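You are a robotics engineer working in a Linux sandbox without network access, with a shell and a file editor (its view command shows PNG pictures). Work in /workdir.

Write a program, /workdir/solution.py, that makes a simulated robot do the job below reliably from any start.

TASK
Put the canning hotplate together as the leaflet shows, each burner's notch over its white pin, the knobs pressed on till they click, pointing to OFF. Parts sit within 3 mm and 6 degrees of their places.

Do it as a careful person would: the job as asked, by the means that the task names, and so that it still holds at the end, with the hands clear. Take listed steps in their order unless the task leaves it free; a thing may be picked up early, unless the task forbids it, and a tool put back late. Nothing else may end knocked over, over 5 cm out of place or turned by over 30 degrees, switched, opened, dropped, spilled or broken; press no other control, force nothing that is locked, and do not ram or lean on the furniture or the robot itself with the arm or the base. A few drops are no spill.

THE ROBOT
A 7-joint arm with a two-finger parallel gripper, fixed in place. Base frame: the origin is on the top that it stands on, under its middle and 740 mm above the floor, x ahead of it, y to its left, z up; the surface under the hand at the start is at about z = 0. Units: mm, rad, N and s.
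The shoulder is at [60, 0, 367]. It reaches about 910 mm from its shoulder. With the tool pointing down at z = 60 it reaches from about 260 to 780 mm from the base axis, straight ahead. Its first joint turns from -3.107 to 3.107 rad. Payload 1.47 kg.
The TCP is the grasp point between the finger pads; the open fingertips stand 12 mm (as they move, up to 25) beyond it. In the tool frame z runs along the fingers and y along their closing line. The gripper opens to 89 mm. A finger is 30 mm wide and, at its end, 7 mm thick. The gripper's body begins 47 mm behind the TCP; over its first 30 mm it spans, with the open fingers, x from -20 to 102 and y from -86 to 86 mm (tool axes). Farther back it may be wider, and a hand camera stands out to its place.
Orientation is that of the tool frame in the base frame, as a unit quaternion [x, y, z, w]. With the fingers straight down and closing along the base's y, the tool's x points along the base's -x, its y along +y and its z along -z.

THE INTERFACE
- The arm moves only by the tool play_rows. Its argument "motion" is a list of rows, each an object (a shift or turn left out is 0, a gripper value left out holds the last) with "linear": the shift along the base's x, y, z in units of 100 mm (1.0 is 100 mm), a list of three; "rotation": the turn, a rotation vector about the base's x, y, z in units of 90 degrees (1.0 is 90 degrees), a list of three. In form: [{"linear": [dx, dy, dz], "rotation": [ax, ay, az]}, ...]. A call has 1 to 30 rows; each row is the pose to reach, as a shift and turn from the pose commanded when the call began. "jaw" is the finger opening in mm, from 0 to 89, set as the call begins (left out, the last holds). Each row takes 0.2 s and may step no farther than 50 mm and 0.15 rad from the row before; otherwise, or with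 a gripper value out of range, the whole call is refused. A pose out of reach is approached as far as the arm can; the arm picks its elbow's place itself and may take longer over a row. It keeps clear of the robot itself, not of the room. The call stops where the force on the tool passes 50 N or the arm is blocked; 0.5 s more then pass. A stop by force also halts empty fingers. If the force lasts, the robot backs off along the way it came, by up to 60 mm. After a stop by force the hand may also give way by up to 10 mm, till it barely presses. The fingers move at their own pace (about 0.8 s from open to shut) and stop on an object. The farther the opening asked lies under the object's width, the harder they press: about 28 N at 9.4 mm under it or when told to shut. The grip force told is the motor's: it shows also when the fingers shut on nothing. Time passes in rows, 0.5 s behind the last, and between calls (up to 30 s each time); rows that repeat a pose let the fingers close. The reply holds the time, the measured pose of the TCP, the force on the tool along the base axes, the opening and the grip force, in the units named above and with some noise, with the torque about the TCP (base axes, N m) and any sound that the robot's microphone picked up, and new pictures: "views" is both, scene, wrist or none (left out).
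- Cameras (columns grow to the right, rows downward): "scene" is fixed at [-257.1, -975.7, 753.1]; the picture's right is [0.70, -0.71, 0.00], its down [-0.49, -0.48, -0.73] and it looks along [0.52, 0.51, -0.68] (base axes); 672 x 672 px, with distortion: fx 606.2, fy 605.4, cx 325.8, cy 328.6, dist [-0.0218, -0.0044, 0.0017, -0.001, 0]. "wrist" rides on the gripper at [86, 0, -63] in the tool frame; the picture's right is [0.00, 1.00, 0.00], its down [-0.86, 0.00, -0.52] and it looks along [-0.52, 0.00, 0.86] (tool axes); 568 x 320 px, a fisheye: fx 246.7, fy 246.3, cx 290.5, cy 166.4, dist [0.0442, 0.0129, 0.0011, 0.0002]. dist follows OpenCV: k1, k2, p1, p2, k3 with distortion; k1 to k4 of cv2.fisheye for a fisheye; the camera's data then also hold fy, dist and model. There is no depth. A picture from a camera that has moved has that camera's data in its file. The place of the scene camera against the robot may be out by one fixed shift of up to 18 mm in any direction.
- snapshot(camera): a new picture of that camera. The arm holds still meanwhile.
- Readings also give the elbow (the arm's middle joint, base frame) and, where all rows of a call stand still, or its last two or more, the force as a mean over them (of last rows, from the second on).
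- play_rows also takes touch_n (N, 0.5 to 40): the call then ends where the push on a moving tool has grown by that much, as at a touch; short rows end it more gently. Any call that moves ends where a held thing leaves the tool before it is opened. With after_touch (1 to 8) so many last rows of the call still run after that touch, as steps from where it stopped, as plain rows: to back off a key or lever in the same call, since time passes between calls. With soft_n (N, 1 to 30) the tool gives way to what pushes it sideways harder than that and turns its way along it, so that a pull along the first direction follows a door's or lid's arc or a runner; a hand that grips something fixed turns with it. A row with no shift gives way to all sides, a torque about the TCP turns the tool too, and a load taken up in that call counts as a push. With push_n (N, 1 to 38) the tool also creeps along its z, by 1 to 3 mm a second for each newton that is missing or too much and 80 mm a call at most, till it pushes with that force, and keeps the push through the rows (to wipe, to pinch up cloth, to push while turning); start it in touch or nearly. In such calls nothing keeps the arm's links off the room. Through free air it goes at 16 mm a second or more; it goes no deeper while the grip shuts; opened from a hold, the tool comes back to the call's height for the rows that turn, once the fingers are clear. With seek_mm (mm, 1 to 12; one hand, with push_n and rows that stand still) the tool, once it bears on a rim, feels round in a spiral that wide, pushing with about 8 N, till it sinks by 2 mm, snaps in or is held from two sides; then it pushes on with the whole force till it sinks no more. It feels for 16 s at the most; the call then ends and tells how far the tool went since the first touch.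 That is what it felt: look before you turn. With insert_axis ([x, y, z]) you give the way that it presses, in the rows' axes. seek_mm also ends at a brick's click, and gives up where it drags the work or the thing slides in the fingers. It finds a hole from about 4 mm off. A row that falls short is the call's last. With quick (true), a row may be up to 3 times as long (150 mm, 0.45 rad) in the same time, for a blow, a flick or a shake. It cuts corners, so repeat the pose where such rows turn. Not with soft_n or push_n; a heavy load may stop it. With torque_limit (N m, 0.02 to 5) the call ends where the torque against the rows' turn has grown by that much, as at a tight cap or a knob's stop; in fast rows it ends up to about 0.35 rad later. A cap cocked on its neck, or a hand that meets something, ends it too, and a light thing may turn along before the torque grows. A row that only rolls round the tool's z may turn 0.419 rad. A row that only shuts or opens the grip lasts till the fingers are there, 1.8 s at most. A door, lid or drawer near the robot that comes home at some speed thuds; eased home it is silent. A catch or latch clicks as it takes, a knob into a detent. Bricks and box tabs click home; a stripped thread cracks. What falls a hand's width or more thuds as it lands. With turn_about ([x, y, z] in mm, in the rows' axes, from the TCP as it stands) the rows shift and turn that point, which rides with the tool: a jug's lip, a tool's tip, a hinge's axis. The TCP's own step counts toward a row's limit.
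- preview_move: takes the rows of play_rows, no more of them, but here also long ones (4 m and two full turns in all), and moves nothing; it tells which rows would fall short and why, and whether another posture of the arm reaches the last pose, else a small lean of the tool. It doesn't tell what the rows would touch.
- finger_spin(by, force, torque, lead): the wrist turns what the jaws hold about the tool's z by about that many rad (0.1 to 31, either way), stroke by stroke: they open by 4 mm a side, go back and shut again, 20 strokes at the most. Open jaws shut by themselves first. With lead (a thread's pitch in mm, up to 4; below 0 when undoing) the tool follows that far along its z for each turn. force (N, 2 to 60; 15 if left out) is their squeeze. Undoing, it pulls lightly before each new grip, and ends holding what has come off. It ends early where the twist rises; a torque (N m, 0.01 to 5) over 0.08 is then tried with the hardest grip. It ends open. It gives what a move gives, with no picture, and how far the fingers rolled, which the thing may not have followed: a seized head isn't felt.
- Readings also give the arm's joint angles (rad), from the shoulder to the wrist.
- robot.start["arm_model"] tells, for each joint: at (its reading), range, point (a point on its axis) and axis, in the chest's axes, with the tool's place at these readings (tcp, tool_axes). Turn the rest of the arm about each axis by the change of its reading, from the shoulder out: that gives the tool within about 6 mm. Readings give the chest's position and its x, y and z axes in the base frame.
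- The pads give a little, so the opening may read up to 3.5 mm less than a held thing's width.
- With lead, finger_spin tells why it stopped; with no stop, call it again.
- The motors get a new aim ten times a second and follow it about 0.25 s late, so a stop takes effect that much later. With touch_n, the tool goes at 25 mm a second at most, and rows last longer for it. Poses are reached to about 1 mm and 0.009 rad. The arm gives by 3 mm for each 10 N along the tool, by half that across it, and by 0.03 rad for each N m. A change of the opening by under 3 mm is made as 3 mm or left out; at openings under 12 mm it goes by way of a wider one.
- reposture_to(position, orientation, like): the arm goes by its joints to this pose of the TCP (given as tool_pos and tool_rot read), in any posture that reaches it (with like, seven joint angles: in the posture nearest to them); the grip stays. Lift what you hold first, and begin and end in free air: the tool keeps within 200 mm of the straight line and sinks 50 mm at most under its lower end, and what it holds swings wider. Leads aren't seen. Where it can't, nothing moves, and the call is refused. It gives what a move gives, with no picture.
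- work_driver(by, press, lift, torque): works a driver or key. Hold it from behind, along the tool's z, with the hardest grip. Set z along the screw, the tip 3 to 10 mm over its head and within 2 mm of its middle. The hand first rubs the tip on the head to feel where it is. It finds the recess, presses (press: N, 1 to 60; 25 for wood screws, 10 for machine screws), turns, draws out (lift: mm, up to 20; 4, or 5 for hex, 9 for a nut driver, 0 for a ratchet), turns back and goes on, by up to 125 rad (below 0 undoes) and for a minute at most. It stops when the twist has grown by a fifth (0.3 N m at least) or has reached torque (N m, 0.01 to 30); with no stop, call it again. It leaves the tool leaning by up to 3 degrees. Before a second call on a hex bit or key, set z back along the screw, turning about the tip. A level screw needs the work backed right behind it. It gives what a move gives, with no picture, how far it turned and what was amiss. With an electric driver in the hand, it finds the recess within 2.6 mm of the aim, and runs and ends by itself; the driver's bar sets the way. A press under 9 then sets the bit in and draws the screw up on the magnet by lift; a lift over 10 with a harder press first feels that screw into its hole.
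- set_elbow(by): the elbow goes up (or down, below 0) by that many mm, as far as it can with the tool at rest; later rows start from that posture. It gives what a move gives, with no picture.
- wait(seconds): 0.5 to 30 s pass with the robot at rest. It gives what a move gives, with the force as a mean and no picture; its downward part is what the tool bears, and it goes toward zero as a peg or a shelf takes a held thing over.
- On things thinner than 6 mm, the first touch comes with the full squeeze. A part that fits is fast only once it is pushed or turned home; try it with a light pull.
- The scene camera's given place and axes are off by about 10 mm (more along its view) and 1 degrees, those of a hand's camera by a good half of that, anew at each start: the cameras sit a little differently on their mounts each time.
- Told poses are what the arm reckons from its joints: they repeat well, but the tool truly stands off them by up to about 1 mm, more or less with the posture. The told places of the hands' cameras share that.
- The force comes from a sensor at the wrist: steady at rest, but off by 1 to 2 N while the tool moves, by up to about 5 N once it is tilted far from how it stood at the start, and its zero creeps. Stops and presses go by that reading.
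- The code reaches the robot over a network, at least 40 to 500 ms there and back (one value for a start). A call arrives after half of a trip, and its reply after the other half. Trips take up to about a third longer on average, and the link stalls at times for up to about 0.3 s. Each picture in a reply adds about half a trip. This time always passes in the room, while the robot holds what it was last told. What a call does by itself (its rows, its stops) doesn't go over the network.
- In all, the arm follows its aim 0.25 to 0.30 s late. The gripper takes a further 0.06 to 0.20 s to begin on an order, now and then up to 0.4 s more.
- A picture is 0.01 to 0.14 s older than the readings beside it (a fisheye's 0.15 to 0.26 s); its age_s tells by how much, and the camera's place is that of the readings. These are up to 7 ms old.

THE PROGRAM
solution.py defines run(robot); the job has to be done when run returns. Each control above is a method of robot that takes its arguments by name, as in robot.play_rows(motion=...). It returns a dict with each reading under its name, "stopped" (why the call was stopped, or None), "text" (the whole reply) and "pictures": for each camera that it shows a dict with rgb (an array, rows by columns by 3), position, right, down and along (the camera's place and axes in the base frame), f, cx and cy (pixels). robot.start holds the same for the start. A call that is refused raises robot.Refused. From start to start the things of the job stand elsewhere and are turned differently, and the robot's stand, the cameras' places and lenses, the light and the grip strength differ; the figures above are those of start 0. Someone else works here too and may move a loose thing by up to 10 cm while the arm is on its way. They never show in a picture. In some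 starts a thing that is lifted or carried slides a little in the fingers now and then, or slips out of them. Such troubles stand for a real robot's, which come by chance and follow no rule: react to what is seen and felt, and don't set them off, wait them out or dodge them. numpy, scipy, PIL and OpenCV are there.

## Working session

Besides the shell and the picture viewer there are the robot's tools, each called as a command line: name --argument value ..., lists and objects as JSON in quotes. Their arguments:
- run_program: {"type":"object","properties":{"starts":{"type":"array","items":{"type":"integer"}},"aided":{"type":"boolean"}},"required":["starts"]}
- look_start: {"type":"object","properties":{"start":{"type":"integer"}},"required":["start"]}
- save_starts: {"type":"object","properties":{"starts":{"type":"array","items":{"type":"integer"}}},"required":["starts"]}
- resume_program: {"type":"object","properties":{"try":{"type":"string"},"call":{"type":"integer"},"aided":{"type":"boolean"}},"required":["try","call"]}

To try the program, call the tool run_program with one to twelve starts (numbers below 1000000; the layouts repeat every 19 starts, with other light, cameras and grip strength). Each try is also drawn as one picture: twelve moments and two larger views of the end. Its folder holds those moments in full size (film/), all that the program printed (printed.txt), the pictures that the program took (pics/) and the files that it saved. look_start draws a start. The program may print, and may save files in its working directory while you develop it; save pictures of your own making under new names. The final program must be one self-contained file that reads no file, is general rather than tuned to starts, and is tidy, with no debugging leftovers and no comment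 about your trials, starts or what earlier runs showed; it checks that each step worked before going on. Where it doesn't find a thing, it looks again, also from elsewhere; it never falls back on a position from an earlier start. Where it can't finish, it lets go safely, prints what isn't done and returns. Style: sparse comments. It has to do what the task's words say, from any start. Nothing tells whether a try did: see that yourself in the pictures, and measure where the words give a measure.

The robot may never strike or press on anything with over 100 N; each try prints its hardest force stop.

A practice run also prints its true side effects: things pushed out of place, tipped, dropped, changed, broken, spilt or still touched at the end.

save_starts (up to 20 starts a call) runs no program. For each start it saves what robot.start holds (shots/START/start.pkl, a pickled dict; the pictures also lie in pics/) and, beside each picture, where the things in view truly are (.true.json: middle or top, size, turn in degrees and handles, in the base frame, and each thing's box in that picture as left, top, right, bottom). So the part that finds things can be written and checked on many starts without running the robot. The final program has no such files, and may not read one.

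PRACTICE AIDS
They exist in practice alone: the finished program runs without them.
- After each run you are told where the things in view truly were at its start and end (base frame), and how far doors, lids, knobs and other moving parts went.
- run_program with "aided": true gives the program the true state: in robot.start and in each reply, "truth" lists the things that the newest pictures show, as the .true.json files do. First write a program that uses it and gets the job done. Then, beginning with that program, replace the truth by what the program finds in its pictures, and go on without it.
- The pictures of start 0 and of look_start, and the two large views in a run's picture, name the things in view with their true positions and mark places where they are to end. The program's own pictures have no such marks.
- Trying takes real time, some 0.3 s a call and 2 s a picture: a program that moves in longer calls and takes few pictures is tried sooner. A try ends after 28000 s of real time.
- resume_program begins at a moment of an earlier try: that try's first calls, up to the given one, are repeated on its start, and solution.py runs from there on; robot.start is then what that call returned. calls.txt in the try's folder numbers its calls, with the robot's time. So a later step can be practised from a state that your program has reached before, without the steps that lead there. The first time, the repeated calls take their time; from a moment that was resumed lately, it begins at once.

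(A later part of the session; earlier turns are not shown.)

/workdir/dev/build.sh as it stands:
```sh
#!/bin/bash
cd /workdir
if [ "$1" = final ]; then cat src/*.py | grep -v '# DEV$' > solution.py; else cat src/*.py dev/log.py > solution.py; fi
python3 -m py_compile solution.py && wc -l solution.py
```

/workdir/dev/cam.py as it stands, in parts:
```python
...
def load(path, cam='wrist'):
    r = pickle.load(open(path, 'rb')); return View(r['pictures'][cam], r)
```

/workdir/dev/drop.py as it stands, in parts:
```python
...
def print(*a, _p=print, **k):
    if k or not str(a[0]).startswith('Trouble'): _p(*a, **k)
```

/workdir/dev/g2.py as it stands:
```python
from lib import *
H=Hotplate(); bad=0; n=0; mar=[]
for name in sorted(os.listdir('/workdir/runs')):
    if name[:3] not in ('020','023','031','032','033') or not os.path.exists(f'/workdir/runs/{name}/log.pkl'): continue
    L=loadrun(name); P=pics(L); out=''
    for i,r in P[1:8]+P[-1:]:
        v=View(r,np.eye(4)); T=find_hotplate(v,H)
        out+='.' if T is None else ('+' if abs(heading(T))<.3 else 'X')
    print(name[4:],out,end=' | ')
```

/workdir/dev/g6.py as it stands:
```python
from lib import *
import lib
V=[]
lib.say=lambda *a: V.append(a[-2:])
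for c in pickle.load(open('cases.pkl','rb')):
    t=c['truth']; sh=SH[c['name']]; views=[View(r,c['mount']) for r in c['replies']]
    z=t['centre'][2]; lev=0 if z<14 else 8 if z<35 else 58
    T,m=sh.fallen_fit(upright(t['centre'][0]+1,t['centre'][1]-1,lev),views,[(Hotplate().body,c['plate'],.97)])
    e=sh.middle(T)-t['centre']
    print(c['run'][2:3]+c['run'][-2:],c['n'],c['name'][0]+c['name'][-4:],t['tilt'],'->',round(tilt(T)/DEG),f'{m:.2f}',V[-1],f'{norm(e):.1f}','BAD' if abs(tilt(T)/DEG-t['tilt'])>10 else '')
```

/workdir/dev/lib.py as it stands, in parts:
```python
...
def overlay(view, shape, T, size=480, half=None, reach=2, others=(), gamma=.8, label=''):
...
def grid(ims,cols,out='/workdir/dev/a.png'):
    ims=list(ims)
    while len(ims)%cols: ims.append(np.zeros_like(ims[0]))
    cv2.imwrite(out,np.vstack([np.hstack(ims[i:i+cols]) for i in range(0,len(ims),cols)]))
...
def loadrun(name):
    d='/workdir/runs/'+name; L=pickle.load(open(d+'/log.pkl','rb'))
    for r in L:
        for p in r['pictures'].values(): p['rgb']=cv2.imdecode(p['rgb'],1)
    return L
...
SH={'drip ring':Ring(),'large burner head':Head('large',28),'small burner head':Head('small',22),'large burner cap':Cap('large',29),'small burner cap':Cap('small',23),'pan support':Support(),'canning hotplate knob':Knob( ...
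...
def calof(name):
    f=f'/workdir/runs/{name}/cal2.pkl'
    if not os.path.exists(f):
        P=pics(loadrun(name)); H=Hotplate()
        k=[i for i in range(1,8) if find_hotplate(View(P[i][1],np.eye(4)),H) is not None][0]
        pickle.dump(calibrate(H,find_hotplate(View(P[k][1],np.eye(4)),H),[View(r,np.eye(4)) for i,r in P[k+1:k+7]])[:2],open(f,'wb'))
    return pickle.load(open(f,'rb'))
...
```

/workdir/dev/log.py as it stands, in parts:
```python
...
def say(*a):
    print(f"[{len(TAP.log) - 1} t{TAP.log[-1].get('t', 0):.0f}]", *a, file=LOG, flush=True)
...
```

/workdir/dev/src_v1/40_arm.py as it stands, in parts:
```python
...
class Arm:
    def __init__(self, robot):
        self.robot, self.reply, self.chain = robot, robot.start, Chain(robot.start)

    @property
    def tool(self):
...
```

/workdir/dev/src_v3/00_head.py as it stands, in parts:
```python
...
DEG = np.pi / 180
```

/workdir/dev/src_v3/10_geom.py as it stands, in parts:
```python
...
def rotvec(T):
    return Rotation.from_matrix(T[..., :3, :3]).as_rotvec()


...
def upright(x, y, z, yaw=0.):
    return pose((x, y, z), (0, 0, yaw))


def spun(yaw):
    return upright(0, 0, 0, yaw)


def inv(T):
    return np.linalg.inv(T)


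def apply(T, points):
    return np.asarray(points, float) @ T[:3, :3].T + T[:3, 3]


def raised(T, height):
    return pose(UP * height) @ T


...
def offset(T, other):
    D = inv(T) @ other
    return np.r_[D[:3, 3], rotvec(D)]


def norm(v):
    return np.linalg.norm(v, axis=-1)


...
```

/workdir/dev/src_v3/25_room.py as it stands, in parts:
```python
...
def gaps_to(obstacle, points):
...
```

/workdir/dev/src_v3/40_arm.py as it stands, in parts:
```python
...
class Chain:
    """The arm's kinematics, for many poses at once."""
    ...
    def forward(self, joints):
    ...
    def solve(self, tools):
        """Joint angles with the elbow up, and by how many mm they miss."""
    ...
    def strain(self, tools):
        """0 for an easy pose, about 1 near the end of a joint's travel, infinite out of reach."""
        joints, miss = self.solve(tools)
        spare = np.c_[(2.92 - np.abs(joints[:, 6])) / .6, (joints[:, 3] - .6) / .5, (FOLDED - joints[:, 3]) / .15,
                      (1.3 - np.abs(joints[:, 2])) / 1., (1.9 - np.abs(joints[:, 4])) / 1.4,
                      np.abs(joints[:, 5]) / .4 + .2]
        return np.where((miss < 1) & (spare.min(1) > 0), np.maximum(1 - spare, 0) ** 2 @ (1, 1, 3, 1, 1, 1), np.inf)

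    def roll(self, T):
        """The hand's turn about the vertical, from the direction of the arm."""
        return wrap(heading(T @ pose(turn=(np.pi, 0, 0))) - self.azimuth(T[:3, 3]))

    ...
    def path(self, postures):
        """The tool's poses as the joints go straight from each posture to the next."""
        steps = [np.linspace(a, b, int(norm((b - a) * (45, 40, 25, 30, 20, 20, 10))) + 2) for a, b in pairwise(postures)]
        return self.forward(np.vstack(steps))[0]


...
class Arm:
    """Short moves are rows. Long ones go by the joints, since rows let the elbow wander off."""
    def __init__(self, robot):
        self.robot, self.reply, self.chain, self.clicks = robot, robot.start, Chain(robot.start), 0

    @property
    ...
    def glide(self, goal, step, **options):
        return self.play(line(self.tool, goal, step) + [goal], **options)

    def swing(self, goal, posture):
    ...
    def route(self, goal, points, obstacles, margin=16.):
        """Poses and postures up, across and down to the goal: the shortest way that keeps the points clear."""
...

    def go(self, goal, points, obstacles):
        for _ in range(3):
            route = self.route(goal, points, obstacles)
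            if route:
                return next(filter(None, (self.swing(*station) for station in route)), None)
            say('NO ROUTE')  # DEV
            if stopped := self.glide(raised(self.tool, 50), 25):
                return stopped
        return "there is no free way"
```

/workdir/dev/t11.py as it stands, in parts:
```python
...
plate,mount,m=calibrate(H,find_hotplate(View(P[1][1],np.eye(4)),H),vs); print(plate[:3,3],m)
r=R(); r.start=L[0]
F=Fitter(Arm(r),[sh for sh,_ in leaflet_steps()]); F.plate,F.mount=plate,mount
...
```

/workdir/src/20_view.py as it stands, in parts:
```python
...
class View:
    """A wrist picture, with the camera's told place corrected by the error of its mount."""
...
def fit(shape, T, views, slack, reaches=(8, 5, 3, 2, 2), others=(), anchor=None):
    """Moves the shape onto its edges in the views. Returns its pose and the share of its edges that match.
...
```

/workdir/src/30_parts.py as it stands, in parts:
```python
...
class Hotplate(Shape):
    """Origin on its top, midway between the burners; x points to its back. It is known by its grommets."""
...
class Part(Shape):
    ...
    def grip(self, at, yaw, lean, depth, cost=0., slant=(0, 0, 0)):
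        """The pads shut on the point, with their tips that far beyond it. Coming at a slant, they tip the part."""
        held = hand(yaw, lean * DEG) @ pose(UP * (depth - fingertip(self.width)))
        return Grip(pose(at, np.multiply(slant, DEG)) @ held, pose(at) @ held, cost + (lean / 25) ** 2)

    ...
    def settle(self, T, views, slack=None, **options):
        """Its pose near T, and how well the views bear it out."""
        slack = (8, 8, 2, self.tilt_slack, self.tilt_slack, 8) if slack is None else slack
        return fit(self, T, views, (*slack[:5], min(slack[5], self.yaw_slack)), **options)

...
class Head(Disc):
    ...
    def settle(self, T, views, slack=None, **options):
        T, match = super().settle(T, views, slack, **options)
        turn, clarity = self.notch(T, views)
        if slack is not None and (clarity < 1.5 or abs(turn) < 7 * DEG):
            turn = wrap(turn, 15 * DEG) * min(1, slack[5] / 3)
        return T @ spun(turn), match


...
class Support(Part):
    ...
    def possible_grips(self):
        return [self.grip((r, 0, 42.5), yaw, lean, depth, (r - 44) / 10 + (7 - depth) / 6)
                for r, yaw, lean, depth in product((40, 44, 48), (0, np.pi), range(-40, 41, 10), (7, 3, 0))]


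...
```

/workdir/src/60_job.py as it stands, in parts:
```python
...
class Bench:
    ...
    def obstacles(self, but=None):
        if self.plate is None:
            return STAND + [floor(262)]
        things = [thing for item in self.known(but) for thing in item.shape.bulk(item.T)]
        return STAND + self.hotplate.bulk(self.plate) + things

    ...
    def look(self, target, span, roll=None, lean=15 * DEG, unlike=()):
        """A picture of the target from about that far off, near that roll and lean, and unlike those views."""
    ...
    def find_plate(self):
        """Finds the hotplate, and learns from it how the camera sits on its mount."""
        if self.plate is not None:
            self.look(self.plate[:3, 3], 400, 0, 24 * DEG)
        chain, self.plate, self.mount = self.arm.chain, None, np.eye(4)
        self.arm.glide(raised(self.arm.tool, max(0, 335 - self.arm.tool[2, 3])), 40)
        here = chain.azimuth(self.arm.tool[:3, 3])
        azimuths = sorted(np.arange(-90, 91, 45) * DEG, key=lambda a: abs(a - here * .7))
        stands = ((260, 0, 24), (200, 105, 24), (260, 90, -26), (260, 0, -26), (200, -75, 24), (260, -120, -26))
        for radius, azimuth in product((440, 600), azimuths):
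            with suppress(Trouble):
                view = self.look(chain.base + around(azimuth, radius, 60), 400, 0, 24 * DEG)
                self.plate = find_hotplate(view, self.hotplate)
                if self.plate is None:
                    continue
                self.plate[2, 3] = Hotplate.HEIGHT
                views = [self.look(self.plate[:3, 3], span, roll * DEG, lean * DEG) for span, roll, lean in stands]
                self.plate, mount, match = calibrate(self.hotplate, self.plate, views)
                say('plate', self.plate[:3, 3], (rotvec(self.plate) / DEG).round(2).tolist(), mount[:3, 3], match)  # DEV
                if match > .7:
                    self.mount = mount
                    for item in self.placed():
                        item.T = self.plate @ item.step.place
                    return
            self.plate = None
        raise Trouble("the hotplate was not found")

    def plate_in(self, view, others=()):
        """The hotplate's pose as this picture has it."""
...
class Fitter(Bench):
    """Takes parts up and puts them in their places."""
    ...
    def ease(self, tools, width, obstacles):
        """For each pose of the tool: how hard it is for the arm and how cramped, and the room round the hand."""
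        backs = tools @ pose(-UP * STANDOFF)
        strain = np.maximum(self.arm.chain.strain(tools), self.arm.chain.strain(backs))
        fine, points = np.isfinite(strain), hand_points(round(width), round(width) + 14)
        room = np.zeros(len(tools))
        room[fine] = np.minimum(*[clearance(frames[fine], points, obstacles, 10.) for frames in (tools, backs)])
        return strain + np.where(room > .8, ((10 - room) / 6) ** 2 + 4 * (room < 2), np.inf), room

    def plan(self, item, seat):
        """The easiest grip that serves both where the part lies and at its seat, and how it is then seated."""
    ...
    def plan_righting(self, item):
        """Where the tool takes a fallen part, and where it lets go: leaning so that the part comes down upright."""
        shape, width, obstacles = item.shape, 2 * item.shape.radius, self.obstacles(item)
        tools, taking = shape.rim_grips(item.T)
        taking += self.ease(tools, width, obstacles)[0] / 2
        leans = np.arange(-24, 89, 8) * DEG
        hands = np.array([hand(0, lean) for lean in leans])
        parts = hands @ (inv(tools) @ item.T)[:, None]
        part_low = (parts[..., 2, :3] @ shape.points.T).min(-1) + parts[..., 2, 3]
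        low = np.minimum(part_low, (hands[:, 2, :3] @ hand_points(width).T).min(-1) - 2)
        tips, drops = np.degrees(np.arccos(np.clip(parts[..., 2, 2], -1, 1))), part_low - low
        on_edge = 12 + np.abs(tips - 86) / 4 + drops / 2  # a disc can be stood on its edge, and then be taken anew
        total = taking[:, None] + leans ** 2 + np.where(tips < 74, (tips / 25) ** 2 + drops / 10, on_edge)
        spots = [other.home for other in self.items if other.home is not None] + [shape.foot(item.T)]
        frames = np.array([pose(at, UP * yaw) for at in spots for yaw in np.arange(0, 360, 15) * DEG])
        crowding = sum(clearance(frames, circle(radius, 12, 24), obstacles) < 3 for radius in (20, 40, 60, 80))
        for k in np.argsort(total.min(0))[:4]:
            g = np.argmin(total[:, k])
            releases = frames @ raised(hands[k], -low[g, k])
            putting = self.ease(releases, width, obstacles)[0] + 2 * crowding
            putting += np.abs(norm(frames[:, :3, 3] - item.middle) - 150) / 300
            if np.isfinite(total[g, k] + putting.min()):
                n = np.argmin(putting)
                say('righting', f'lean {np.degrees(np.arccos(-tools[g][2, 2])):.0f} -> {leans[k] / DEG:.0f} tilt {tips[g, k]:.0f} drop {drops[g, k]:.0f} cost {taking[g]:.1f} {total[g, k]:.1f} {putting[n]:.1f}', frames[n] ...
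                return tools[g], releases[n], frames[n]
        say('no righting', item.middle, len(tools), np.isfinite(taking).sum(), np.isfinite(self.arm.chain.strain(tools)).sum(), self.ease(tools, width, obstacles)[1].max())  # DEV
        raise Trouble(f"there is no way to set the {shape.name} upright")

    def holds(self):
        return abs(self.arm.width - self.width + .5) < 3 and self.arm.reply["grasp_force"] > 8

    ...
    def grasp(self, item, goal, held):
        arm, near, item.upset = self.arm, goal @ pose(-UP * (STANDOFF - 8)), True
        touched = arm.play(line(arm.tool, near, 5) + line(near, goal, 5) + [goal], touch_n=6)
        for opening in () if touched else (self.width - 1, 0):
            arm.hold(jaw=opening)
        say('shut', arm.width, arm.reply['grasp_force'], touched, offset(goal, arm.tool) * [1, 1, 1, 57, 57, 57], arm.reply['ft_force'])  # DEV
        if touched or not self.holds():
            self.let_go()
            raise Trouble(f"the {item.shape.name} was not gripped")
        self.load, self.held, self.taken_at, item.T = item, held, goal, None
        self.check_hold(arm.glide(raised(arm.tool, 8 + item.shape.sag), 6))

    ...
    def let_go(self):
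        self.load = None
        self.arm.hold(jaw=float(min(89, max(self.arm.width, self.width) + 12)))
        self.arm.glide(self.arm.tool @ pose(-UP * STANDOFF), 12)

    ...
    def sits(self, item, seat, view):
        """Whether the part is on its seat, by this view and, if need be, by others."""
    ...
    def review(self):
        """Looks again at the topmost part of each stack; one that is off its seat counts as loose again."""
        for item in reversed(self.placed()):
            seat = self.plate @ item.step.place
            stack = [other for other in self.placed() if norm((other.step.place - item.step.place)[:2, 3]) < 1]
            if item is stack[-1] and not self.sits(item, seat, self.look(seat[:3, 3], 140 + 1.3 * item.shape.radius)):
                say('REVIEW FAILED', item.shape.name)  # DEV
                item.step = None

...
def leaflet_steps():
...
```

```bash
cd /workdir/dev; python3 g6.py | sed -E 's/([ls]) cap/\1cap/' | sort -k3.3,3.3 -k4,4n | sed -E 's/^[0-9]+ [0-9]+ //; s/, /,/g' | paste - - 
```

```text
lcap 0 -> 0 0.98 (179,[-1.4,-1.42,-1.33]) 0.8 	scap 0 -> 0 0.98 (0,[1.62,0.87,1.3]) 1.2 
scap 0 -> 1 0.92 (179,[-1.36,-1.5,-0.97]) 1.3 	lcap 0 -> 0 0.99 (180,[-0.8,-0.44,-0.75]) 0.7 
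scap 0 -> 0 0.96 (179,[-0.42,0.01,-0.18]) 1.2 	lcap 0 -> 0 0.94 (0,[1.13,0.82,0.72]) 0.7 
scap 0 -> 1 1.00 (1,[1.37,0.69,0.99]) 0.8 	scap 0 -> 0 0.95 (0,[0.65,1.0,0.59]) 0.8 
scap 0 -> 0 0.99 (179,[-0.75,-0.49,-0.56]) 0.6 	lcap 0 -> 0 0.86 (0,[1.31,0.85,1.05]) 1.1 
scap 0 -> 0 0.86 (1,[1.31,1.17,1.15]) 1.6 	lcap 15 -> 15 0.96 (165,[-1.05,-0.28,-0.37]) 1.4 
lcap 17 -> 17 0.80 (17,[0.84,0.73,0.52]) 1.0 	scap 90 -> 90 0.82 (90,[]) 1.2 
scap 168 -> 168 0.75 (12,[-0.91,-1.68,-0.59]) 0.6 	scap 180 -> 178 0.85 (2,[-1.48,-1.26,-1.2]) 1.3 
lcap 180 -> 179 0.65 (1,[-0.95,-0.5,-1.02]) 0.5 	scap 180 -> 179 0.87 (1,[-1.45,-0.58,-0.86]) 0.9 
shead 0 -> 1 0.89 (1,[2.14,1.81,1.66]) 1.2 	lhead 0 -> 0 0.93 (0,[1.8,1.58,1.56]) 0.8 
lhead 0 -> 0 0.95 (0,[1.8,1.48,1.38]) 0.7 	lhead 0 -> 0 0.92 (1,[1.81,1.5,1.75]) 1.2 
shead 0 -> 0 0.90 (0,[2.06,1.7,1.74]) 1.1 	shead 0 -> 1 0.88 (1,[2.04,1.99,1.63]) 0.6 
lhead 0 -> 0 0.93 (0,[1.83,1.51,1.77]) 0.8 	lhead 0 -> 0 0.89 (1,[1.91,1.5,1.49]) 1.0 
shead 0 -> 1 0.92 (1,[2.18,1.71,1.57]) 0.3 	shead 0 -> 1 0.96 (179,[-1.91,-1.72,-1.78]) 0.2 
shead 0 -> 0 0.85 (0,[2.05,1.66,1.89]) 0.8 	shead 0 -> 0 0.91 (180,[-2.18,-1.83,-2.0]) 0.7 
shead 0 -> 0 0.76 (0,[2.16,1.73,1.67]) 1.2 	lhead 0 -> 0 0.90 (0,[1.83,1.67,1.51]) 0.8 
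lhead 0 -> 1 0.82 (1,[1.86,1.78,1.51]) 0.7 	shead 0 -> 0 0.96 (179,[-2.09,-1.81,-1.83]) 0.5 
shead 0 -> 0 0.90 (1,[2.11,1.66,1.87]) 0.3 	lhead 6 -> 6 0.78 (6,[1.86,1.47,1.43]) 0.9 
lhead 11 -> 34 0.57 (32,[0.81,1.17]) 4.0 BAD	shead 14 -> 15 0.88 (15,[1.92,1.44,2.0]) 1.1 
lhead 15 -> 15 0.92 (15,[1.72,1.2,1.34]) 1.0 	shead 37 -> 36 0.82 (36,[1.65,1.66]) 0.8 
shead 38 -> 37 0.94 (37,[1.55,2.04]) 1.1 	shead 38 -> 37 0.95 (37,[1.89]) 1.1 
shead 48 -> 45 0.35 (44,[0.64]) 13.7 	shead 90 -> 88 0.72 (88,[1.28]) 0.5 
shead 90 -> 90 0.81 (90,[-1.33]) 1.9 	shead 170 -> 170 0.88 (10,[-2.24,-1.01,-1.96]) 1.1 
lhead 180 -> 180 0.96 (0,[-2.15,-1.32,-1.69]) 0.9 	lhead 180 -> 180 0.93 (180,[1.47,1.96,0.85]) 0.8 
lhead 180 -> 180 0.95 (180,[1.25,1.84,0.85]) 0.4 	lhead 180 -> 180 0.91 (0,[-1.29,-1.84,-0.94]) 0.7 
```

```bash
cd /workdir/dev; cat > g7.py <<'E'
from lib import *
import lib
lib.say=lambda *a: print(*a)
class R:
    class Refused(Exception): pass
L=loadrun('033_start72'); r=R(); r.start=L[0]
steps=leaflet_steps(); F=Fitter(Arm(r),[s.shape for s in steps]); F.plate,F.mount=calof('033_start72')
for k in (0,1,2,3,4,6): F.items[k].T=F.plate@steps[k].place; F.items[k].step=steps[k]
it=F.items[7]; it.T=upright(386.5,-753.8,3.2,51*DEG)
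F.items[8].T=upright(180,-80,8); F.items[9].T=upright(67,-567,0)
sh=it.shape; seat=F.plate@steps[7].place
turns=np.array([spun(k*np.pi/2) for k in range(4)])
for g in sh.grips:
    a=it.T@turns@g.entry; b=seat@turns@g.held
    ca,ra=F.ease(a,sh.width,F.obstacles(it)); cb,rb=F.ease(b,sh.width,F.obstacles(it))
    if np.isfinite(ca).any(): print(g.held[:3,3].round(),g.held[:3,2].round(2),g.held[0,0].round(1),'take',ca.round(1),'put',cb.round(1),rb.round(1))
print(len(sh.grips)); F.plan(it,seat)
E
python3 g7.py; grep -E 'plan pan' /workdir/runs/03[23]*/say.txt | sed -E 's/.*start([0-9]+).*cost/\1/' | sort -k2 -n -r | head -12
```

```text
[51.  0. 56.] [-0.64 -0.   -0.77] 0.8 take [inf 0.2 inf inf] put [inf inf 0.2 0.4] [-29.   0.  10.  10.]
[54.  0. 59.] [-0.64 -0.   -0.77] 0.8 take [inf 0.2 inf inf] put [inf inf 0.2 0.5] [-27.6   0.   10.   10. ]
[56.  0. 61.] [-0.64 -0.   -0.77] 0.8 take [inf 0.2 inf inf] put [inf inf 0.2 0.6] [-27.1   0.   10.   10. ]
[49.  0. 58.] [-0.5  -0.   -0.87] 0.9 take [inf  0. inf inf] put [inf 1.5 0.1 0. ] [-23.    5.3  10.   10. ]
[51.  0. 61.] [-0.5  -0.   -0.87] 0.9 take [inf  0. inf inf] put [inf 1.7 0.1 0. ] [-23.7   4.4  10.   10. ]
[52.  0. 64.] [-0.5  -0.   -0.87] 0.9 take [inf  0. inf inf] put [inf 2.2 0.1 0. ] [-24.2   2.9  10.   10. ]
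[46.  0. 59.] [-0.34 -0.   -0.94] 0.9 take [inf 0.8 inf inf] put [1.2 0.4 0.  0. ] [ 3.4 10.  10.  10. ]
[47.  0. 63.] [-0.34 -0.   -0.94] 0.9 take [inf 0.7 inf inf] put [1.2 0.4 0.  0. ] [ 3.4 10.  10.  10. ]
[48.  0. 66.] [-0.34 -0.   -0.94] 0.9 take [inf 0.6 inf inf] put [1.2 0.3 0.  0. ] [ 3.4 10.  10.  10. ]
[46. -0. 59.] [-0.34  0.   -0.94] -0.9 take [inf 0.7 inf inf] put [0.  0.4 0.  0.7] [10. 10. 10. 10.]
[47. -0. 63.] [-0.34  0.   -0.94] -0.9 take [inf 0.6 inf inf] put [0.  0.4 0.  0.7] [10. 10. 10. 10.]
[48. -0. 66.] [-0.34  0.   -0.94] -0.9 take [inf 0.5 inf inf] put [0.  0.3 0.  0.7] [10. 10. 10. 10.]
[49. -0. 58.] [-0.5   0.   -0.87] -0.9 take [inf  0. inf inf] put [0.1 0.8 0.1 0.7] [10. 10. 10. 10.]
[51. -0. 61.] [-0.5   0.   -0.87] -0.9 take [inf  0. inf inf] put [0.1 0.8 0.1 0.7] [10. 10. 10. 10.]
[52. -0. 64.] [-0.5   0.   -0.87] -0.9 take [inf  0. inf inf] put [0.1 0.8 0.1 0.7] [10. 10. 10. 10.]
[51. -0. 56.] [-0.64  0.   -0.77] -0.8 take [inf 0.2 inf inf] put [inf inf 0.2 1.1] [-16.4   0.   10.   10. ]
[54. -0. 59.] [-0.64  0.   -0.77] -0.8 take [inf 0.2 inf inf] put [inf inf 0.2 1.2] [-15.6   0.   10.   10. ]
[56. -0. 61.] [-0.64  0.   -0.77] -0.8 take [inf 0.2 inf inf] put [inf inf 0.2 1.3] [-13.1   0.   10.   10. ]
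[58.  0. 59.] [-0.64 -0.   -0.77] 0.8 take [inf 0.2 inf inf] put [inf inf 0.2 0.8] [-29.8   0.   10.   10. ]
[53.  0. 58.] [-0.5  -0.   -0.87] 0.9 take [inf  0. inf inf] put [inf 2.4 0.1 0. ] [-26.8   2.4  10.   10. ]
[55.  0. 61.] [-0.5  -0.   -0.87] 0.9 take [inf  0. inf inf] put [inf inf 0.1 0. ] [-27.5   0.4  10.   10. ]
[56.  0. 64.] [-0.5  -0.   -0.87] 0.9 take [inf  0. inf inf] put [inf inf 0.1 0. ] [-28.   -1.1  10.   10. ]
[50.  0. 59.] [-0.34 -0.   -0.94] 0.9 take [inf 0.6 inf inf] put [inf 0.4 0.  0. ] [-0.3 10.  10.  10. ]
[51.  0. 63.] [-0.34 -0.   -0.94] 0.9 take [inf 0.5 inf inf] put [inf 0.4 0.  0. ] [-0.3 10.  10.  10. ]
[52.  0. 66.] [-0.34 -0.   -0.94] 0.9 take [inf 0.4 inf inf] put [inf 0.3 0.  0. ] [-0.3 10.  10.  10. ]
[50. -0. 59.] [-0.34  0.   -0.94] -0.9 take [inf 0.5 inf inf] put [0.  0.4 0.  0.7] [10. 10. 10. 10.]
[51. -0. 63.] [-0.34  0.   -0.94] -0.9 take [inf 0.4 inf inf] put [0.  0.4 0.  0.7] [10. 10. 10. 10.]
[52. -0. 66.] [-0.34  0.   -0.94] -0.9 take [inf 0.4 inf inf] put [0.  0.3 0.  0.7] [10. 10. 10. 10.]
[53. -0. 58.] [-0.5   0.   -0.87] -0.9 take [inf  0. inf inf] put [0.1 0.8 0.1 0.7] [10. 10. 10. 10.]
[55. -0. 61.] [-0.5   0.   -0.87] -0.9 take [inf  0. inf inf] put [0.1 0.8 0.1 0.7] [10. 10. 10. 10.]
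[56. -0. 64.] [-0.5   0.   -0.87] -0.9 take [inf  0. inf inf] put [0.1 0.8 0.1 0.7] [10. 10. 10. 10.]
[58. -0. 59.] [-0.64  0.   -0.77] -0.8 take [inf 0.2 inf inf] put [inf inf 0.2 1.4] [-15.9   0.   10.   10. ]
118
plan pan support cost 1.1 = 0.2 + 0.7 + 0.0 rolls 29 66 lean 20
56 3.3 = 2.2 + 0.9 + 0.3 rolls -131 -116 lean 40
68 1.5 = 1.3 + 0.0 + 0.2 rolls -21 -38 lean 10
64 1.5 = 1.0 + 0.0 + 0.2 rolls -34 -125 lean 30
67 1.4 = 1.0 + 0.1 + 0.2 rolls 29 66 lean 30
71 1.3 = 0.2 + 0.9 + 0.0 rolls 17 66 lean 20
65 1.3 = 1.0 + 0.0 + 0.1 rolls 12 65 lean 30
60 1.2 = 0.2 + 0.4 + 0.3 rolls -37 -123 lean 20
73 1.1 = 0.2 + 0.4 + 0.4 rolls 16 66 lean 20
72 1.1 = 0.9 + 0.1 + 0.0 rolls 35 42 lean 10
66 1.0 = 0.2 + 0.0 + 0.7 rolls -24 -38 lean 20
57 1.0 = 0.2 + 0.3 + 0.3 rolls 23 66 lean 20
66 0.8 = 0.2 + 0.0 + 0.3 rolls -24 66 lean 20
```

```bash
cd /workdir; awk '{n=substr($1,2)+0} n>=370 && n<=452' runs/033_start72/say.txt | grep -v ' plate\|SWING' | cut -c1-170 | head -40; grep -B3 -A1 'cost 3.3' runs/032_start56/say.txt | cut -c1-200
```

```text
[373 t770]    sight small burner cap [ 471.6 -616.1    0.5] tilt 24 m 0.80 n 1 ERR [-0.2  0.9 -0.1] tilt 180
[377 t778]    sight small burner cap [ 475.1 -616.    23.9] tilt 179 m 0.86 n 1 ERR [-0.   1.   7.9] tilt 180
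[379 t782]    sight small burner cap [ 343.9 -726.    31.3] tilt 95 m 0.79 n 1 ERR [-137.3 -104.1   22.6] tilt 180
[379 t782] TROUBLE the small burner cap was not found
[379 t782] GIVEUP small burner cap right
[384 t791]    sight pan support [364.3 126.    3.6] tilt 2 m 0.96 n 2 ERR [-0.1 -0.2 -0.5] tilt 3 yaw 0.5
[384 t791] plan pan support cost 0.7 = 0.4 + 0.0 + 0.2 rolls -9 -38 lean 10
[387 t797] take pan support [364.3 126.    3.7] tilt 2.4 m 0.99 n 3 moved [-0.  -0.   0.1  0.  -0.1 -0. ] ERR [-0.2 -0.2 -0.3] tilt 3 yaw 0.5
[390 t803] shut 6.1 27.8 None [-0.  -0.6  1.  -0.1 -0.  -0. ] [-0.1, 0.8, 0.1]
[395 t815] DROP pan support [ 302.2 -161.   166.3] [([260.0, -197.0, 66.0], 18), ([388.0, -755.0, 28.0], 4)]
[395 t815] TROUBLE the pan support slipped out of the fingers
[399 t821] sits large burner cap m 0.69 [-0.7 -1.3  3.5  3.4  1.4 -0. ] ERR [-0.6 -1.8  3.3] tilt 0
[401 t825] sits large burner cap m 0.58 [-1.1  0.4  0.5  1.   0.9  0. ] ERR [-1.1  0.2  0.4] tilt 0
[403 t829] sits small burner head m 0.95 [-0.5  0.5 -0.1  0.4  0.   0.8] ERR [-1.9 -0.2 -0.3] tilt 0 yaw 0.3
[406 t836]    sight pan support [ 260.5 -204.1   43.4] tilt 19 m 0.87 n 1 ERR [0.2 0.5 0.2] tilt 18 yaw -0.2
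[408 t847]    sight pan support [ 259.9 -204.1   42.5] tilt 18 m 0.89 n 2 ERR [-0.3  0.5 -0.7] tilt 18 yaw -0.2
[412 t855]       fits [(19, 0.89, 0.89), (19, 0.89, 0.89), (19, 0.89, 0.89), (19, 0.89, 0.89)]
[412 t855] study pan support [ 259.9 -204.1   43.1] tilt 19 m 0.89 ERR [-0.4  0.5 -0.2] tilt 18 yaw -0.2
[412 t855] plan pan support cost 1.1 = 0.9 + 0.1 + 0.0 rolls 35 42 lean 10
[415 t863] take pan support [ 260.1 -204.3   43.2] tilt 18.6 m 0.85 n 3 moved [-0.2 -0.2  0.   0.   0.  -0.1] ERR [-0.2  0.4 -0.1] tilt 18 yaw -0.2
[418 t868] shut 6.1 28.2 None [ 0.  -0.8 -0.4 -0.2 -0.  -0. ] [0.0, 0.6, 0.2]
[422 t874]    wide 0.82 0.83 [-0.5  0.6 -0.4  0.2 -0.2 -0.2]
[422 t874] hand m 0.82 [-0.5  0.6 -0.4  0.3 -0.2 -0.2] [0.0, 0.4, -3.6] ERR [-1.3  0.6 -0.5] tilt 0 yaw 0.4
[424 t879] hand m 0.85 [ 0.6 -0.7 -0.1 -0.2 -0.1  0.2] [0.1, 0.3, -3.3] ERR [-0.3  0.3 -0.9] tilt 0 yaw 0.4
[425 t883] down gap -0.4 [ 0.4 -0.8 -0.4 -0.1 -0.  -0.1] stopped in row 17: the force on the tool changed by as much  [0.0, 0.5, -2.8] [-0.08, -0.16, 0.01]
[428 t886] sits pan support m 0.86 [ 0.3 -0.6 -0.8  0.   0.  -0.1] ERR [-0.3  0.  -0.7] tilt 0 yaw 0.5
[428 t886] DONE pan support left 2
[432 t892]    sight pan support [ 386.5 -753.5    3.4] tilt 4 m 1.00 n 2 ERR [-0.3  0.5 -0.6] tilt 4 yaw -0.0
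[432 t892] plan pan support cost inf = 2.2 + inf + inf rolls 116 56 lean 40
[432 t892] TROUBLE the pan support lay so that it could not be fitted
[434 t896]    sight pan support [ 386.5 -753.5    3.4] tilt 4 m 0.99 n 3 ERR [-0.3  0.5 -0.6] tilt 4 yaw -0.0
[438 t914]       fits [(4, 0.97, 0.97), (4, 0.97, 0.97), (4, 0.97, 0.97), (4, 0.97, 0.97)]
[438 t914] study pan support [ 386.4 -753.6    3.4] tilt 4 m 0.97 ERR [-0.4  0.4 -0.7] tilt 4 yaw -0.0
[438 t914] plan pan support cost inf = 2.2 + inf + inf rolls 116 56 lean 40
[438 t914] TROUBLE the pan support lay so that it could not be fitted
[440 t920]    sight pan support [ 386.4 -753.7    3.4] tilt 4 m 0.99 n 3 ERR [-0.3  0.3 -0.7] tilt 4 yaw -0.0
[444 t937]       fits [(4, 0.97, 0.97), (4, 0.97, 0.97), (4, 0.97, 0.97), (4, 0.97, 0.97)]
[444 t937] study pan support [ 386.5 -753.7    3.3] tilt 4 m 0.97 ERR [-0.3  0.3 -0.8] tilt 4 yaw 0.0
[444 t937] plan pan support cost inf = 2.2 + inf + inf rolls 116 56 lean 40
[444 t937] TROUBLE the pan support lay so that it could not be fitted
[162 t343]    plate 0.99 [ 0.1 -0.1  0.2]
[162 t343] sits pan support m 0.84 [-0.6  0.5 -1.1  0.1 -0.1 -0.1] ERR [-1.2 -0.4 -0.2] tilt 0 yaw 0.4
[166 t352]    sight pan support [ 355.3 -763.1    3.6] tilt 3 m 0.99 n 2 ERR [-1.2 -0.1 -0.4] tilt 3 yaw 0.2
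[166 t352] plan pan support cost 3.3 = 2.2 + 0.9 + 0.3 rolls -131 -116 lean 40
[169 t360] take pan support [ 355.4 -763.     3.7] tilt 2.7 m 0.87 n 3 moved [ 0.1 -0.   0.1  0.1 -0.1 -0. ] ERR [-1.1 -0.1 -0.3] tilt 3 yaw 0.2
```

```bash
cd /workdir/dev; cat > g8.py <<'E'
from lib import *
import lib
C=[]
lib.say=lambda *a: C.append(a[2].split()[1])
class R:
    class Refused(Exception): pass
L=loadrun('033_start72'); r=R(); r.start=L[0]
steps=leaflet_steps(); F=Fitter(Arm(r),[s.shape for s in steps]); F.plate,F.mount=calof('033_start72')
for k in range(7): F.items[k].T=F.plate@steps[k].place; F.items[k].step=steps[k]
it=F.items[7]; import time; t=time.time()
for rad in (780,810,830,850,870,890):
    C.clear()
    for yaw in (0,15,30,45,60,75):
        az=-69*DEG; it.T=upright(60+rad*np.cos(az),rad*np.sin(az),3,az+yaw*DEG); F.plan(it,F.plate@steps[7].place)
    print(rad,C)
print(len(it.shape.grips),(time.time()-t)/36)
E
python3 g8.py; cd ..; python3 - <<'E'
def sub(f, a, b):
    s=open(f).read(); assert s.count(a)==1, (f,a); open(f,'w').write(s.replace(a,b))
sub('src/30_parts.py','''        return [self.grip((r, 0, 42.5), yaw, lean, depth, (r - 44) / 10 + (7 - depth) / 6)
                for r, yaw, lean, depth in product((40, 44, 48), (0, np.pi), range(-40, 41, 10), (7, 3, 0))]''',
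'''        ways = product((40, 44, 48), (0, np.pi), range(-40, 41, 10), (7, 3, 0), (-12, 0, 12))
        return [self.grip((r, 0, 42.5), yaw, lean, depth, (r - 44) / 10 + (7 - depth) / 6 + abs(slant) / 6, (slant, 0, 0))
                for r, yaw, lean, depth, slant in ways]''')
E
cd dev; python3 g8.py
```

```text
780 ['0.6', '0.6', '0.6', '0.7', '0.7', '0.6']
810 ['0.7', '0.7', '0.9', '1.6', '1.0', '0.8']
830 ['1.0', '1.2', '1.4', '3.1', '1.6', '1.3']
850 ['1.5', '1.5', '2.6', 'inf', '2.7', '1.6']
870 ['2.3', '2.8', '4.3', 'inf', '4.5', '2.9']
890 ['3.4', '4.3', 'inf', 'inf', 'inf', '4.4']
118 0.7674922611978319
780 ['0.6', '0.6', '0.6', '0.7', '0.7', '0.6']
810 ['0.7', '0.7', '0.9', '1.6', '1.0', '0.8']
830 ['1.0', '1.2', '1.4', '3.1', '1.6', '1.3']
850 ['1.5', '1.5', '2.6', '4.2', '2.7', '1.6']
870 ['2.3', '2.8', '4.3', 'inf', '4.5', '2.9']
890 ['3.4', '4.3', 'inf', 'inf', 'inf', '4.4']
354 2.3412396709124246
```

```bash
cd /workdir/dev; cat > g9.py <<'E'
from lib import *
L=loadrun('033_start67'); C=Chain(L[0])
print(apply(inv(C.tool),C.points).round(0))
T,p,a=C.forward(np.array([L[489]['joint angles']])); print(p[0].round(0), T[0][:3,3])
E
python3 g9.py; cd ..; grep -hE 'righting|release|TROUBLE the knob' runs/033_start{66,68,69,71,72,73}/say.txt | grep -B2 -A2 -E 'lean [0-9]+ -> [5-9][0-9]' | cut -c1-150 | head -50
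```

```text
[[  44.  358.   -1.]
 [  44.  358.   -1.]
 [  45.  471. -272.]
 [  39.  422. -292.]
 [   6.   76. -247.]
 [   6.   76. -247.]
 [  -0.   -0. -150.]]
[[  60.   -0.  367.]
 [  60.   -0.  367.]
 [ 117. -287.  375.]
 [ 100. -292.  325.]
 [  41. -500.   48.]
 [  41. -500.   48.]
 [  99. -603.   84.]] [ 133.58 -740.44   36.56]
[225 t432] righting lean 1 -> 80 tilt 98 drop 0 cost 2.1 18.9 0.7 [ 201.4 -727.1    9.2]
[239 t470] release [ 5.3 -0.4 -0.5 -0.  -0.   0. ] [0.8, -0.2, -0.9] ERR [ 1.8 -0.4  0.5] tilt 98
[250 t488] righting lean 20 -> 72 tilt 18 drop 1 cost 0.4 2.6 0.7 [ 211.  -735.7    8.3]
[260 t510] release [ 3.3 -0.7  0.1  0.  -0.   0. ] [1.1, 0.3, -0.2] ERR [-0.3  0.4  0.8] tilt 19
[394 t821] TROUBLE the knob slipped out of the fingers
--
[552 t1202] no righting [ 280.3 -247.6   70.5] 940 0 717 0.0
[648 t1455] TROUBLE the knob slipped out of the fingers
[666 t1502] righting lean 21 -> 72 tilt 36 drop 5 cost 1.2 5.4 1.4 [425.1  61.3   4. ]
[677 t1532] release [ 2.   0.4 -0.7 -0.   0.  -0. ] [-0.8, -0.7, 0.6] ERR [-0.1  0.1  1.4] tilt 36 yaw 3.6
[679 t1534] TROUBLE the knob lay so that it could not be fitted
--
[437 t748] righting lean 18 -> -16 tilt 6 drop 0 cost 0.0 0.1 0.1 [237.2 205.3   8.4]
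[445 t769] release [ 0.1 -0.4 -0.5 -0.   0.   0. ] [-0.4, 0.0, -0.3] ERR [-0.2 -0.3  0.8] tilt 7 yaw 179.9
[500 t870] righting lean 29 -> 80 tilt 61 drop 17 cost 2.5 12.2 1.2 [ 182.9 -575.6    8.8]
[511 t895] release [-0.1 -0.3 -0.1  0.  -0.  -0. ] [0.3, 0.2, -0.8] ERR [ 0.  -0.3  0.6] tilt 61
[627 t1132] TROUBLE the knob lay so that it could not be fitted
--
[1107 t2078] TROUBLE the knob would not go home
[1133 t2123] TROUBLE the knob slipped out of the fingers
[1151 t2154] righting lean 14 -> 72 tilt 36 drop 7 cost 0.1 4.4 0.8 [483.2 214.4   4.2]
[1167 t2213] TROUBLE the knob slipped out of the fingers
[1276 t2446] TROUBLE the knob would not go home
[591 t1235] TROUBLE the knob slipped out of the fingers
[638 t1349] TROUBLE the knob slipped out of the fingers
[654 t1382] righting lean 22 -> 72 tilt 26 drop 8 cost 1.0 4.5 0.1 [ 200.3 -607.3    8.5]
[666 t1410] release [ 0.4 -0.  -0.  -0.   0.   0. ] [-0.1, -2.2, 1.6] ERR [-0.7 -0.4  0.7] tilt 26 yaw 4.2
[668 t1413] TROUBLE the knob lay so that it could not be fitted
--
[477 t1034] TROUBLE the knob slipped out of the fingers
[522 t1127] TROUBLE the knob slipped out of the fingers
[541 t1159] righting lean 20 -> 72 tilt 26 drop 2 cost 1.1 4.0 0.2 [ 270.8 -606.5    8.2]
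[549 t1175] TROUBLE the knob could not be carried (out of reach)
[570 t1208] righting lean 20 -> 72 tilt 21 drop 3 cost 1.2 3.8 0.2 [ 270.8 -606.5    8.2]
[583 t1240] release [ 3.1 -0.2 -0.2  0.   0.  -0. ] [-0.6, 1.1, 1.0] ERR [-4.3  0.8  0.7] tilt 26 yaw -179.0
[585 t1243] TROUBLE the knob lay so that it could not be fitted
```

```bash
cd /workdir; grep -c 'not where it was' runs/0{20,23,32,33}*/say.txt | grep -v ':0'; grep -hE '\]    plate' runs/03[23]*/say.txt | sed -E 's/.*plate ([0-9.]+) \[(.*)\]/\1 \2/' | python3 -c "
import sys,numpy as np
a=np.array([l.split() for l in sys.stdin],float); print(len(a),np.percentile(a[:,0],[0,1,5,50]),np.percentile(np.linalg.norm(a[:,1:],axis=1),[50,95,99,100]))"
grep -hE '\] sits' runs/032*/say.txt runs/033*/say.txt | sed -E 's/.*sits (.*) m ([0-9.]+) \[([^]]*)\].*/\1:\2 \3/' | python3 -c "
import sys,numpy as np,collections
d=collections.defaultdict(list)
for l in sys.stdin: k,v=l.split(':'); d[k].append(v.split())
for k,v in d.items():
  a=np.array(v,float); print(k,len(a),'m',np.percentile(a[:,0],[0,2,10,50]).round(2),'pos',np.percentile(np.linalg.norm(a[:,1:4],axis=1),[50,90,98,100]).round(1),'ang',np.percentile(np.linalg.norm(a[:,4:],axis=1),[50,90,98,100]).round(1))"; grep -h 'leaflet' /dev/null; cd dev; python3 - <<'E'
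from lib import *
for n in ('033_start73','033_start68'):
    L=loadrun(n); last=None
    for i,r in enumerate(L):
        for t in r.get('truth',[]):
            if 'leaflet' in t['name']:
                if last is not None and norm(np.array(t['centre'])-last[1])>1: print(n,last,'->',i,t['centre'])
                last=(i,np.array(t['centre']))
E
```

```text
runs/033_start69/say.txt:1
706 [0.75  0.841 0.94  1.   ] [0.3        0.64613366 1.16509722 3.92555729]
drip ring 85 m [0.64 0.65 0.68 0.79] pos [1.  1.4 1.6 1.8] ang [0.5 1.6 2.6 2.9]
large burner head 33 m [0.22 0.25 0.68 0.88] pos [0.9 1.3 3.9 4.3] ang [1.8 4.1 5.3 5.7]
small burner head 46 m [0.8  0.82 0.86 0.93] pos [0.7 1.  1.1 1.6] ang [1.2 3.1 3.6 4.5]
large burner cap 47 m [0.52 0.54 0.61 0.7 ] pos [1.4 2.6 3.9 4.1] ang [1.8 5.2 6.  6.1]
small burner cap 25 m [0.78 0.79 0.83 0.97] pos [0.7 0.9 1.1 1.2] ang [0.4 0.8 1.6 2.1]
pan support 123 m [0.72 0.78 0.83 0.87] pos [0.7 1.3 1.5 1.6] ang [0.2 0.3 0.5 0.7]
knob 78 m [0.93 0.94 0.94 0.97] pos [0.4 1.  1.2 1.4] ang [0.9 1.6 3.1 3.5]
033_start68 (595, array([ 535., -321.,  133.])) -> 596 [540.0, -309.0, 133.0]
```

```bash
cd /workdir; python3 - <<'E'
def sub(f, a, b):
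    s=open(f).read(); assert s.count(a)==1, (f,a); open(f,'w').write(s.replace(a,b))
J='src/60_job.py'; A='src/40_arm.py'
sub(A,'''    def roll(self, T):''','''    def wrists(self, tools):
        return self.forward(self.solve(tools)[0])[1][:, 5]

    def roll(self, T):''')
sub(J,'''        strain = np.maximum(self.arm.chain.strain(tools), self.arm.chain.strain(backs))
''','''        strain = np.maximum(self.arm.chain.strain(tools), self.arm.chain.strain(backs))
        for T in self.arm.balked:
            strain += 2 * (norm((tools - T)[:, :3, 3]) < 90) * (norm(rotvec(inv(T) @ tools)) < 14 * DEG)
''')
sub(J,'''        taking += self.ease(tools, width, obstacles)[0] / 2
''','''
        def effort(tools):  # at a wide lean the wrist comes down low
            wrists = self.arm.chain.wrists(tools)
            spare = np.min([gaps_to(obstacle, wrists) for obstacle in obstacles], 0)
            return np.where(spare > 65, self.ease(tools, width, obstacles)[0], np.inf)

        taking += effort(tools) / 2
''')
sub(J,'putting = self.ease(releases, width, obstacles)[0] + 2 * crowding','putting = effort(releases) + 2 * crowding')
sub(A,'''        self.robot, self.reply, self.chain, self.clicks = robot, robot.start, Chain(robot.start), 0
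''','''        self.robot, self.reply, self.chain = robot, robot.start, Chain(robot.start)
        self.clicks, self.balked = 0, []  # the clicks heard so far, and poses that could not be got to
''')
s=open(A).read(); a=s.index('    def go(self')
s=s[:a]+'''    def go(self, goal, points, obstacles):
        stopped = "there is no free way"
        for _ in range(3):
            if route := self.route(goal, points, obstacles):
                stopped = next(filter(None, (self.swing(*station) for station in route)), None)
                break
            say('NO ROUTE')  # DEV
            if self.glide(raised(self.tool, 50), 25):
                break
        if stopped:
            self.balked.append(goal)
        return stopped
'''
open(A,'w').write(s)
sub(J,'''        if touched or not self.holds():
            self.let_go()
''','''        if touched or not self.holds():
            arm.balked.append(goal)
            self.let_go()
''')
sub(J,'''        if self.plate is not None:
            self.look(self.plate[:3, 3], 400, 0, 24 * DEG)
        chain, self.plate''','''        if self.plate is not None:
            with suppress(PlateMoved):
                self.plate_in(self.look(self.plate[:3, 3], 300, 0, 24 * DEG))
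                return
        chain, self.plate''')
sub(J,'''            if item is stack[-1] and not self.sits(item, seat, self.look(seat[:3, 3], 140 + 1.3 * item.shape.radius)):
''','''            covered = any(other.upset and not other.step and norm((other.last_seen - seat[:3, 3])[:2]) < 75
                          for other in self.items)
            if item is not stack[-1] or covered:
                continue
            if not self.sits(item, seat, self.look(seat[:3, 3], 140 + 1.3 * item.shape.radius)):
''')
E
cd dev; cat > g10.py <<'E'
from lib import *
import lib,re
lib.say=lambda *a: None
sh=SH['large burner cap']; H=Hotplate(); C=[]
if not os.path.exists('caps.pkl'):
  for name in sorted(os.listdir('/workdir/runs')):
    if name[:3] not in ('032','033') or name.endswith('69'): continue
    ns=[int(m[1]) for m in (re.match(r'\[(\d+) t\d+\] sits large burner cap',l) for l in open(f'/workdir/runs/{name}/say.txt')) if m]
    L=loadrun(name); plate,mount=calof(name)
    for n in ns:
        t=[t for t in L[n]['truth'] if t['name']==sh.name]
        if t: C.append((name,n,plate,mount,{k:L[n][k] for k in ('pictures','tool_pos','tool_rot','width')},t[0]))
  pickle.dump(C,open('caps.pkl','wb'))
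C=pickle.load(open('caps.pkl','rb')); out=[]
for name,n,plate,mount,r,t in C:
    v=View(r,mount); p=fit(H,plate,[v],(1,1,.7,.1,.1,.2),(4,3,2))[0]; seat=p@upright(0,86,18)
    T,m=sh.settle(seat,[v],(2,2,1.5,2,2,3)); e=offset(seat,T); out.append((m,norm(e[:3]),norm(e[3:])/DEG,overlay(v,sh,T,260,label=f'{name[-2:]} {n} {m:.2f} {norm(e[:3]):.1f}')))
a=np.array([o[:3] for o in out]); print(len(a),np.percentile(a,[0,10,50,90,100],axis=0))
grid([o[3] for o in sorted(out,key=lambda o:o[0]-o[1]/10)[:10]],5)
E
python3 g10.py
```

```text
47 [[0.56 0.24 0.26]
 [0.62 0.47 0.64]
 [0.73 1.01 1.64]
 [0.87 2.55 4.38]
 [0.95 4.17 5.76]]
```

View /workdir/dev/a.png

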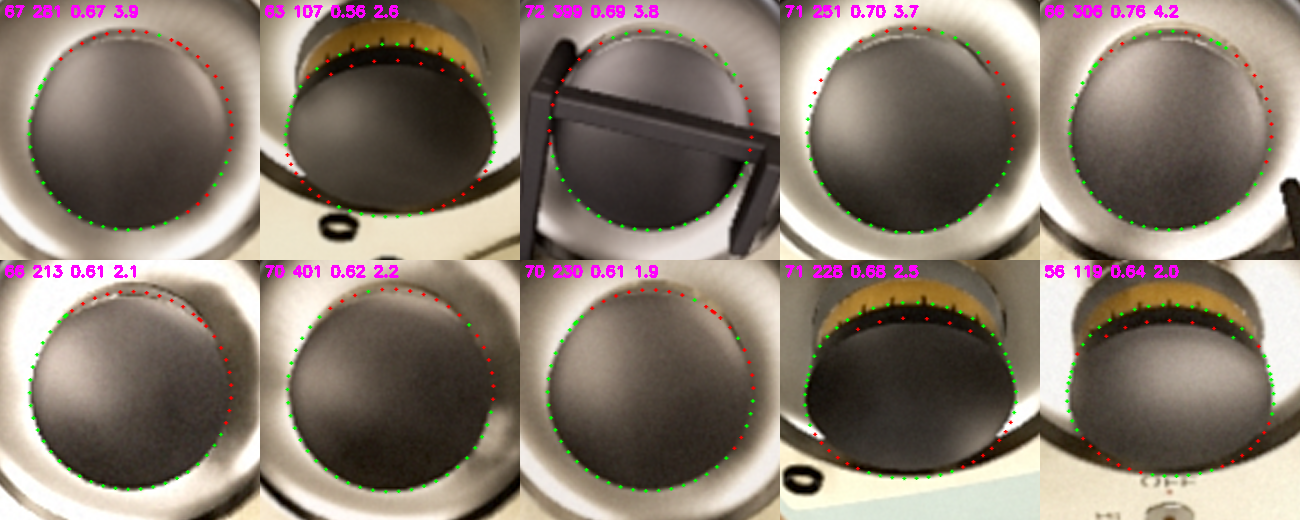

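```bash
cd /workdir; dev/build.sh; sed -i 's/^DROP = .*/DROP = (Head, Cap, Knob)/' dev/drop.py; cat dev/drop.py >> solution.py; python3 -m pyflakes solution.py 2>&1 | head; cd dev; python3 g2.py | tr '|' '\n' | grep -v '+++++'
```

```text
1575 solution.py
python3.13: No module named pyflakes
 start39 .+.++++. 
 start44 ++++.++. 
 
```

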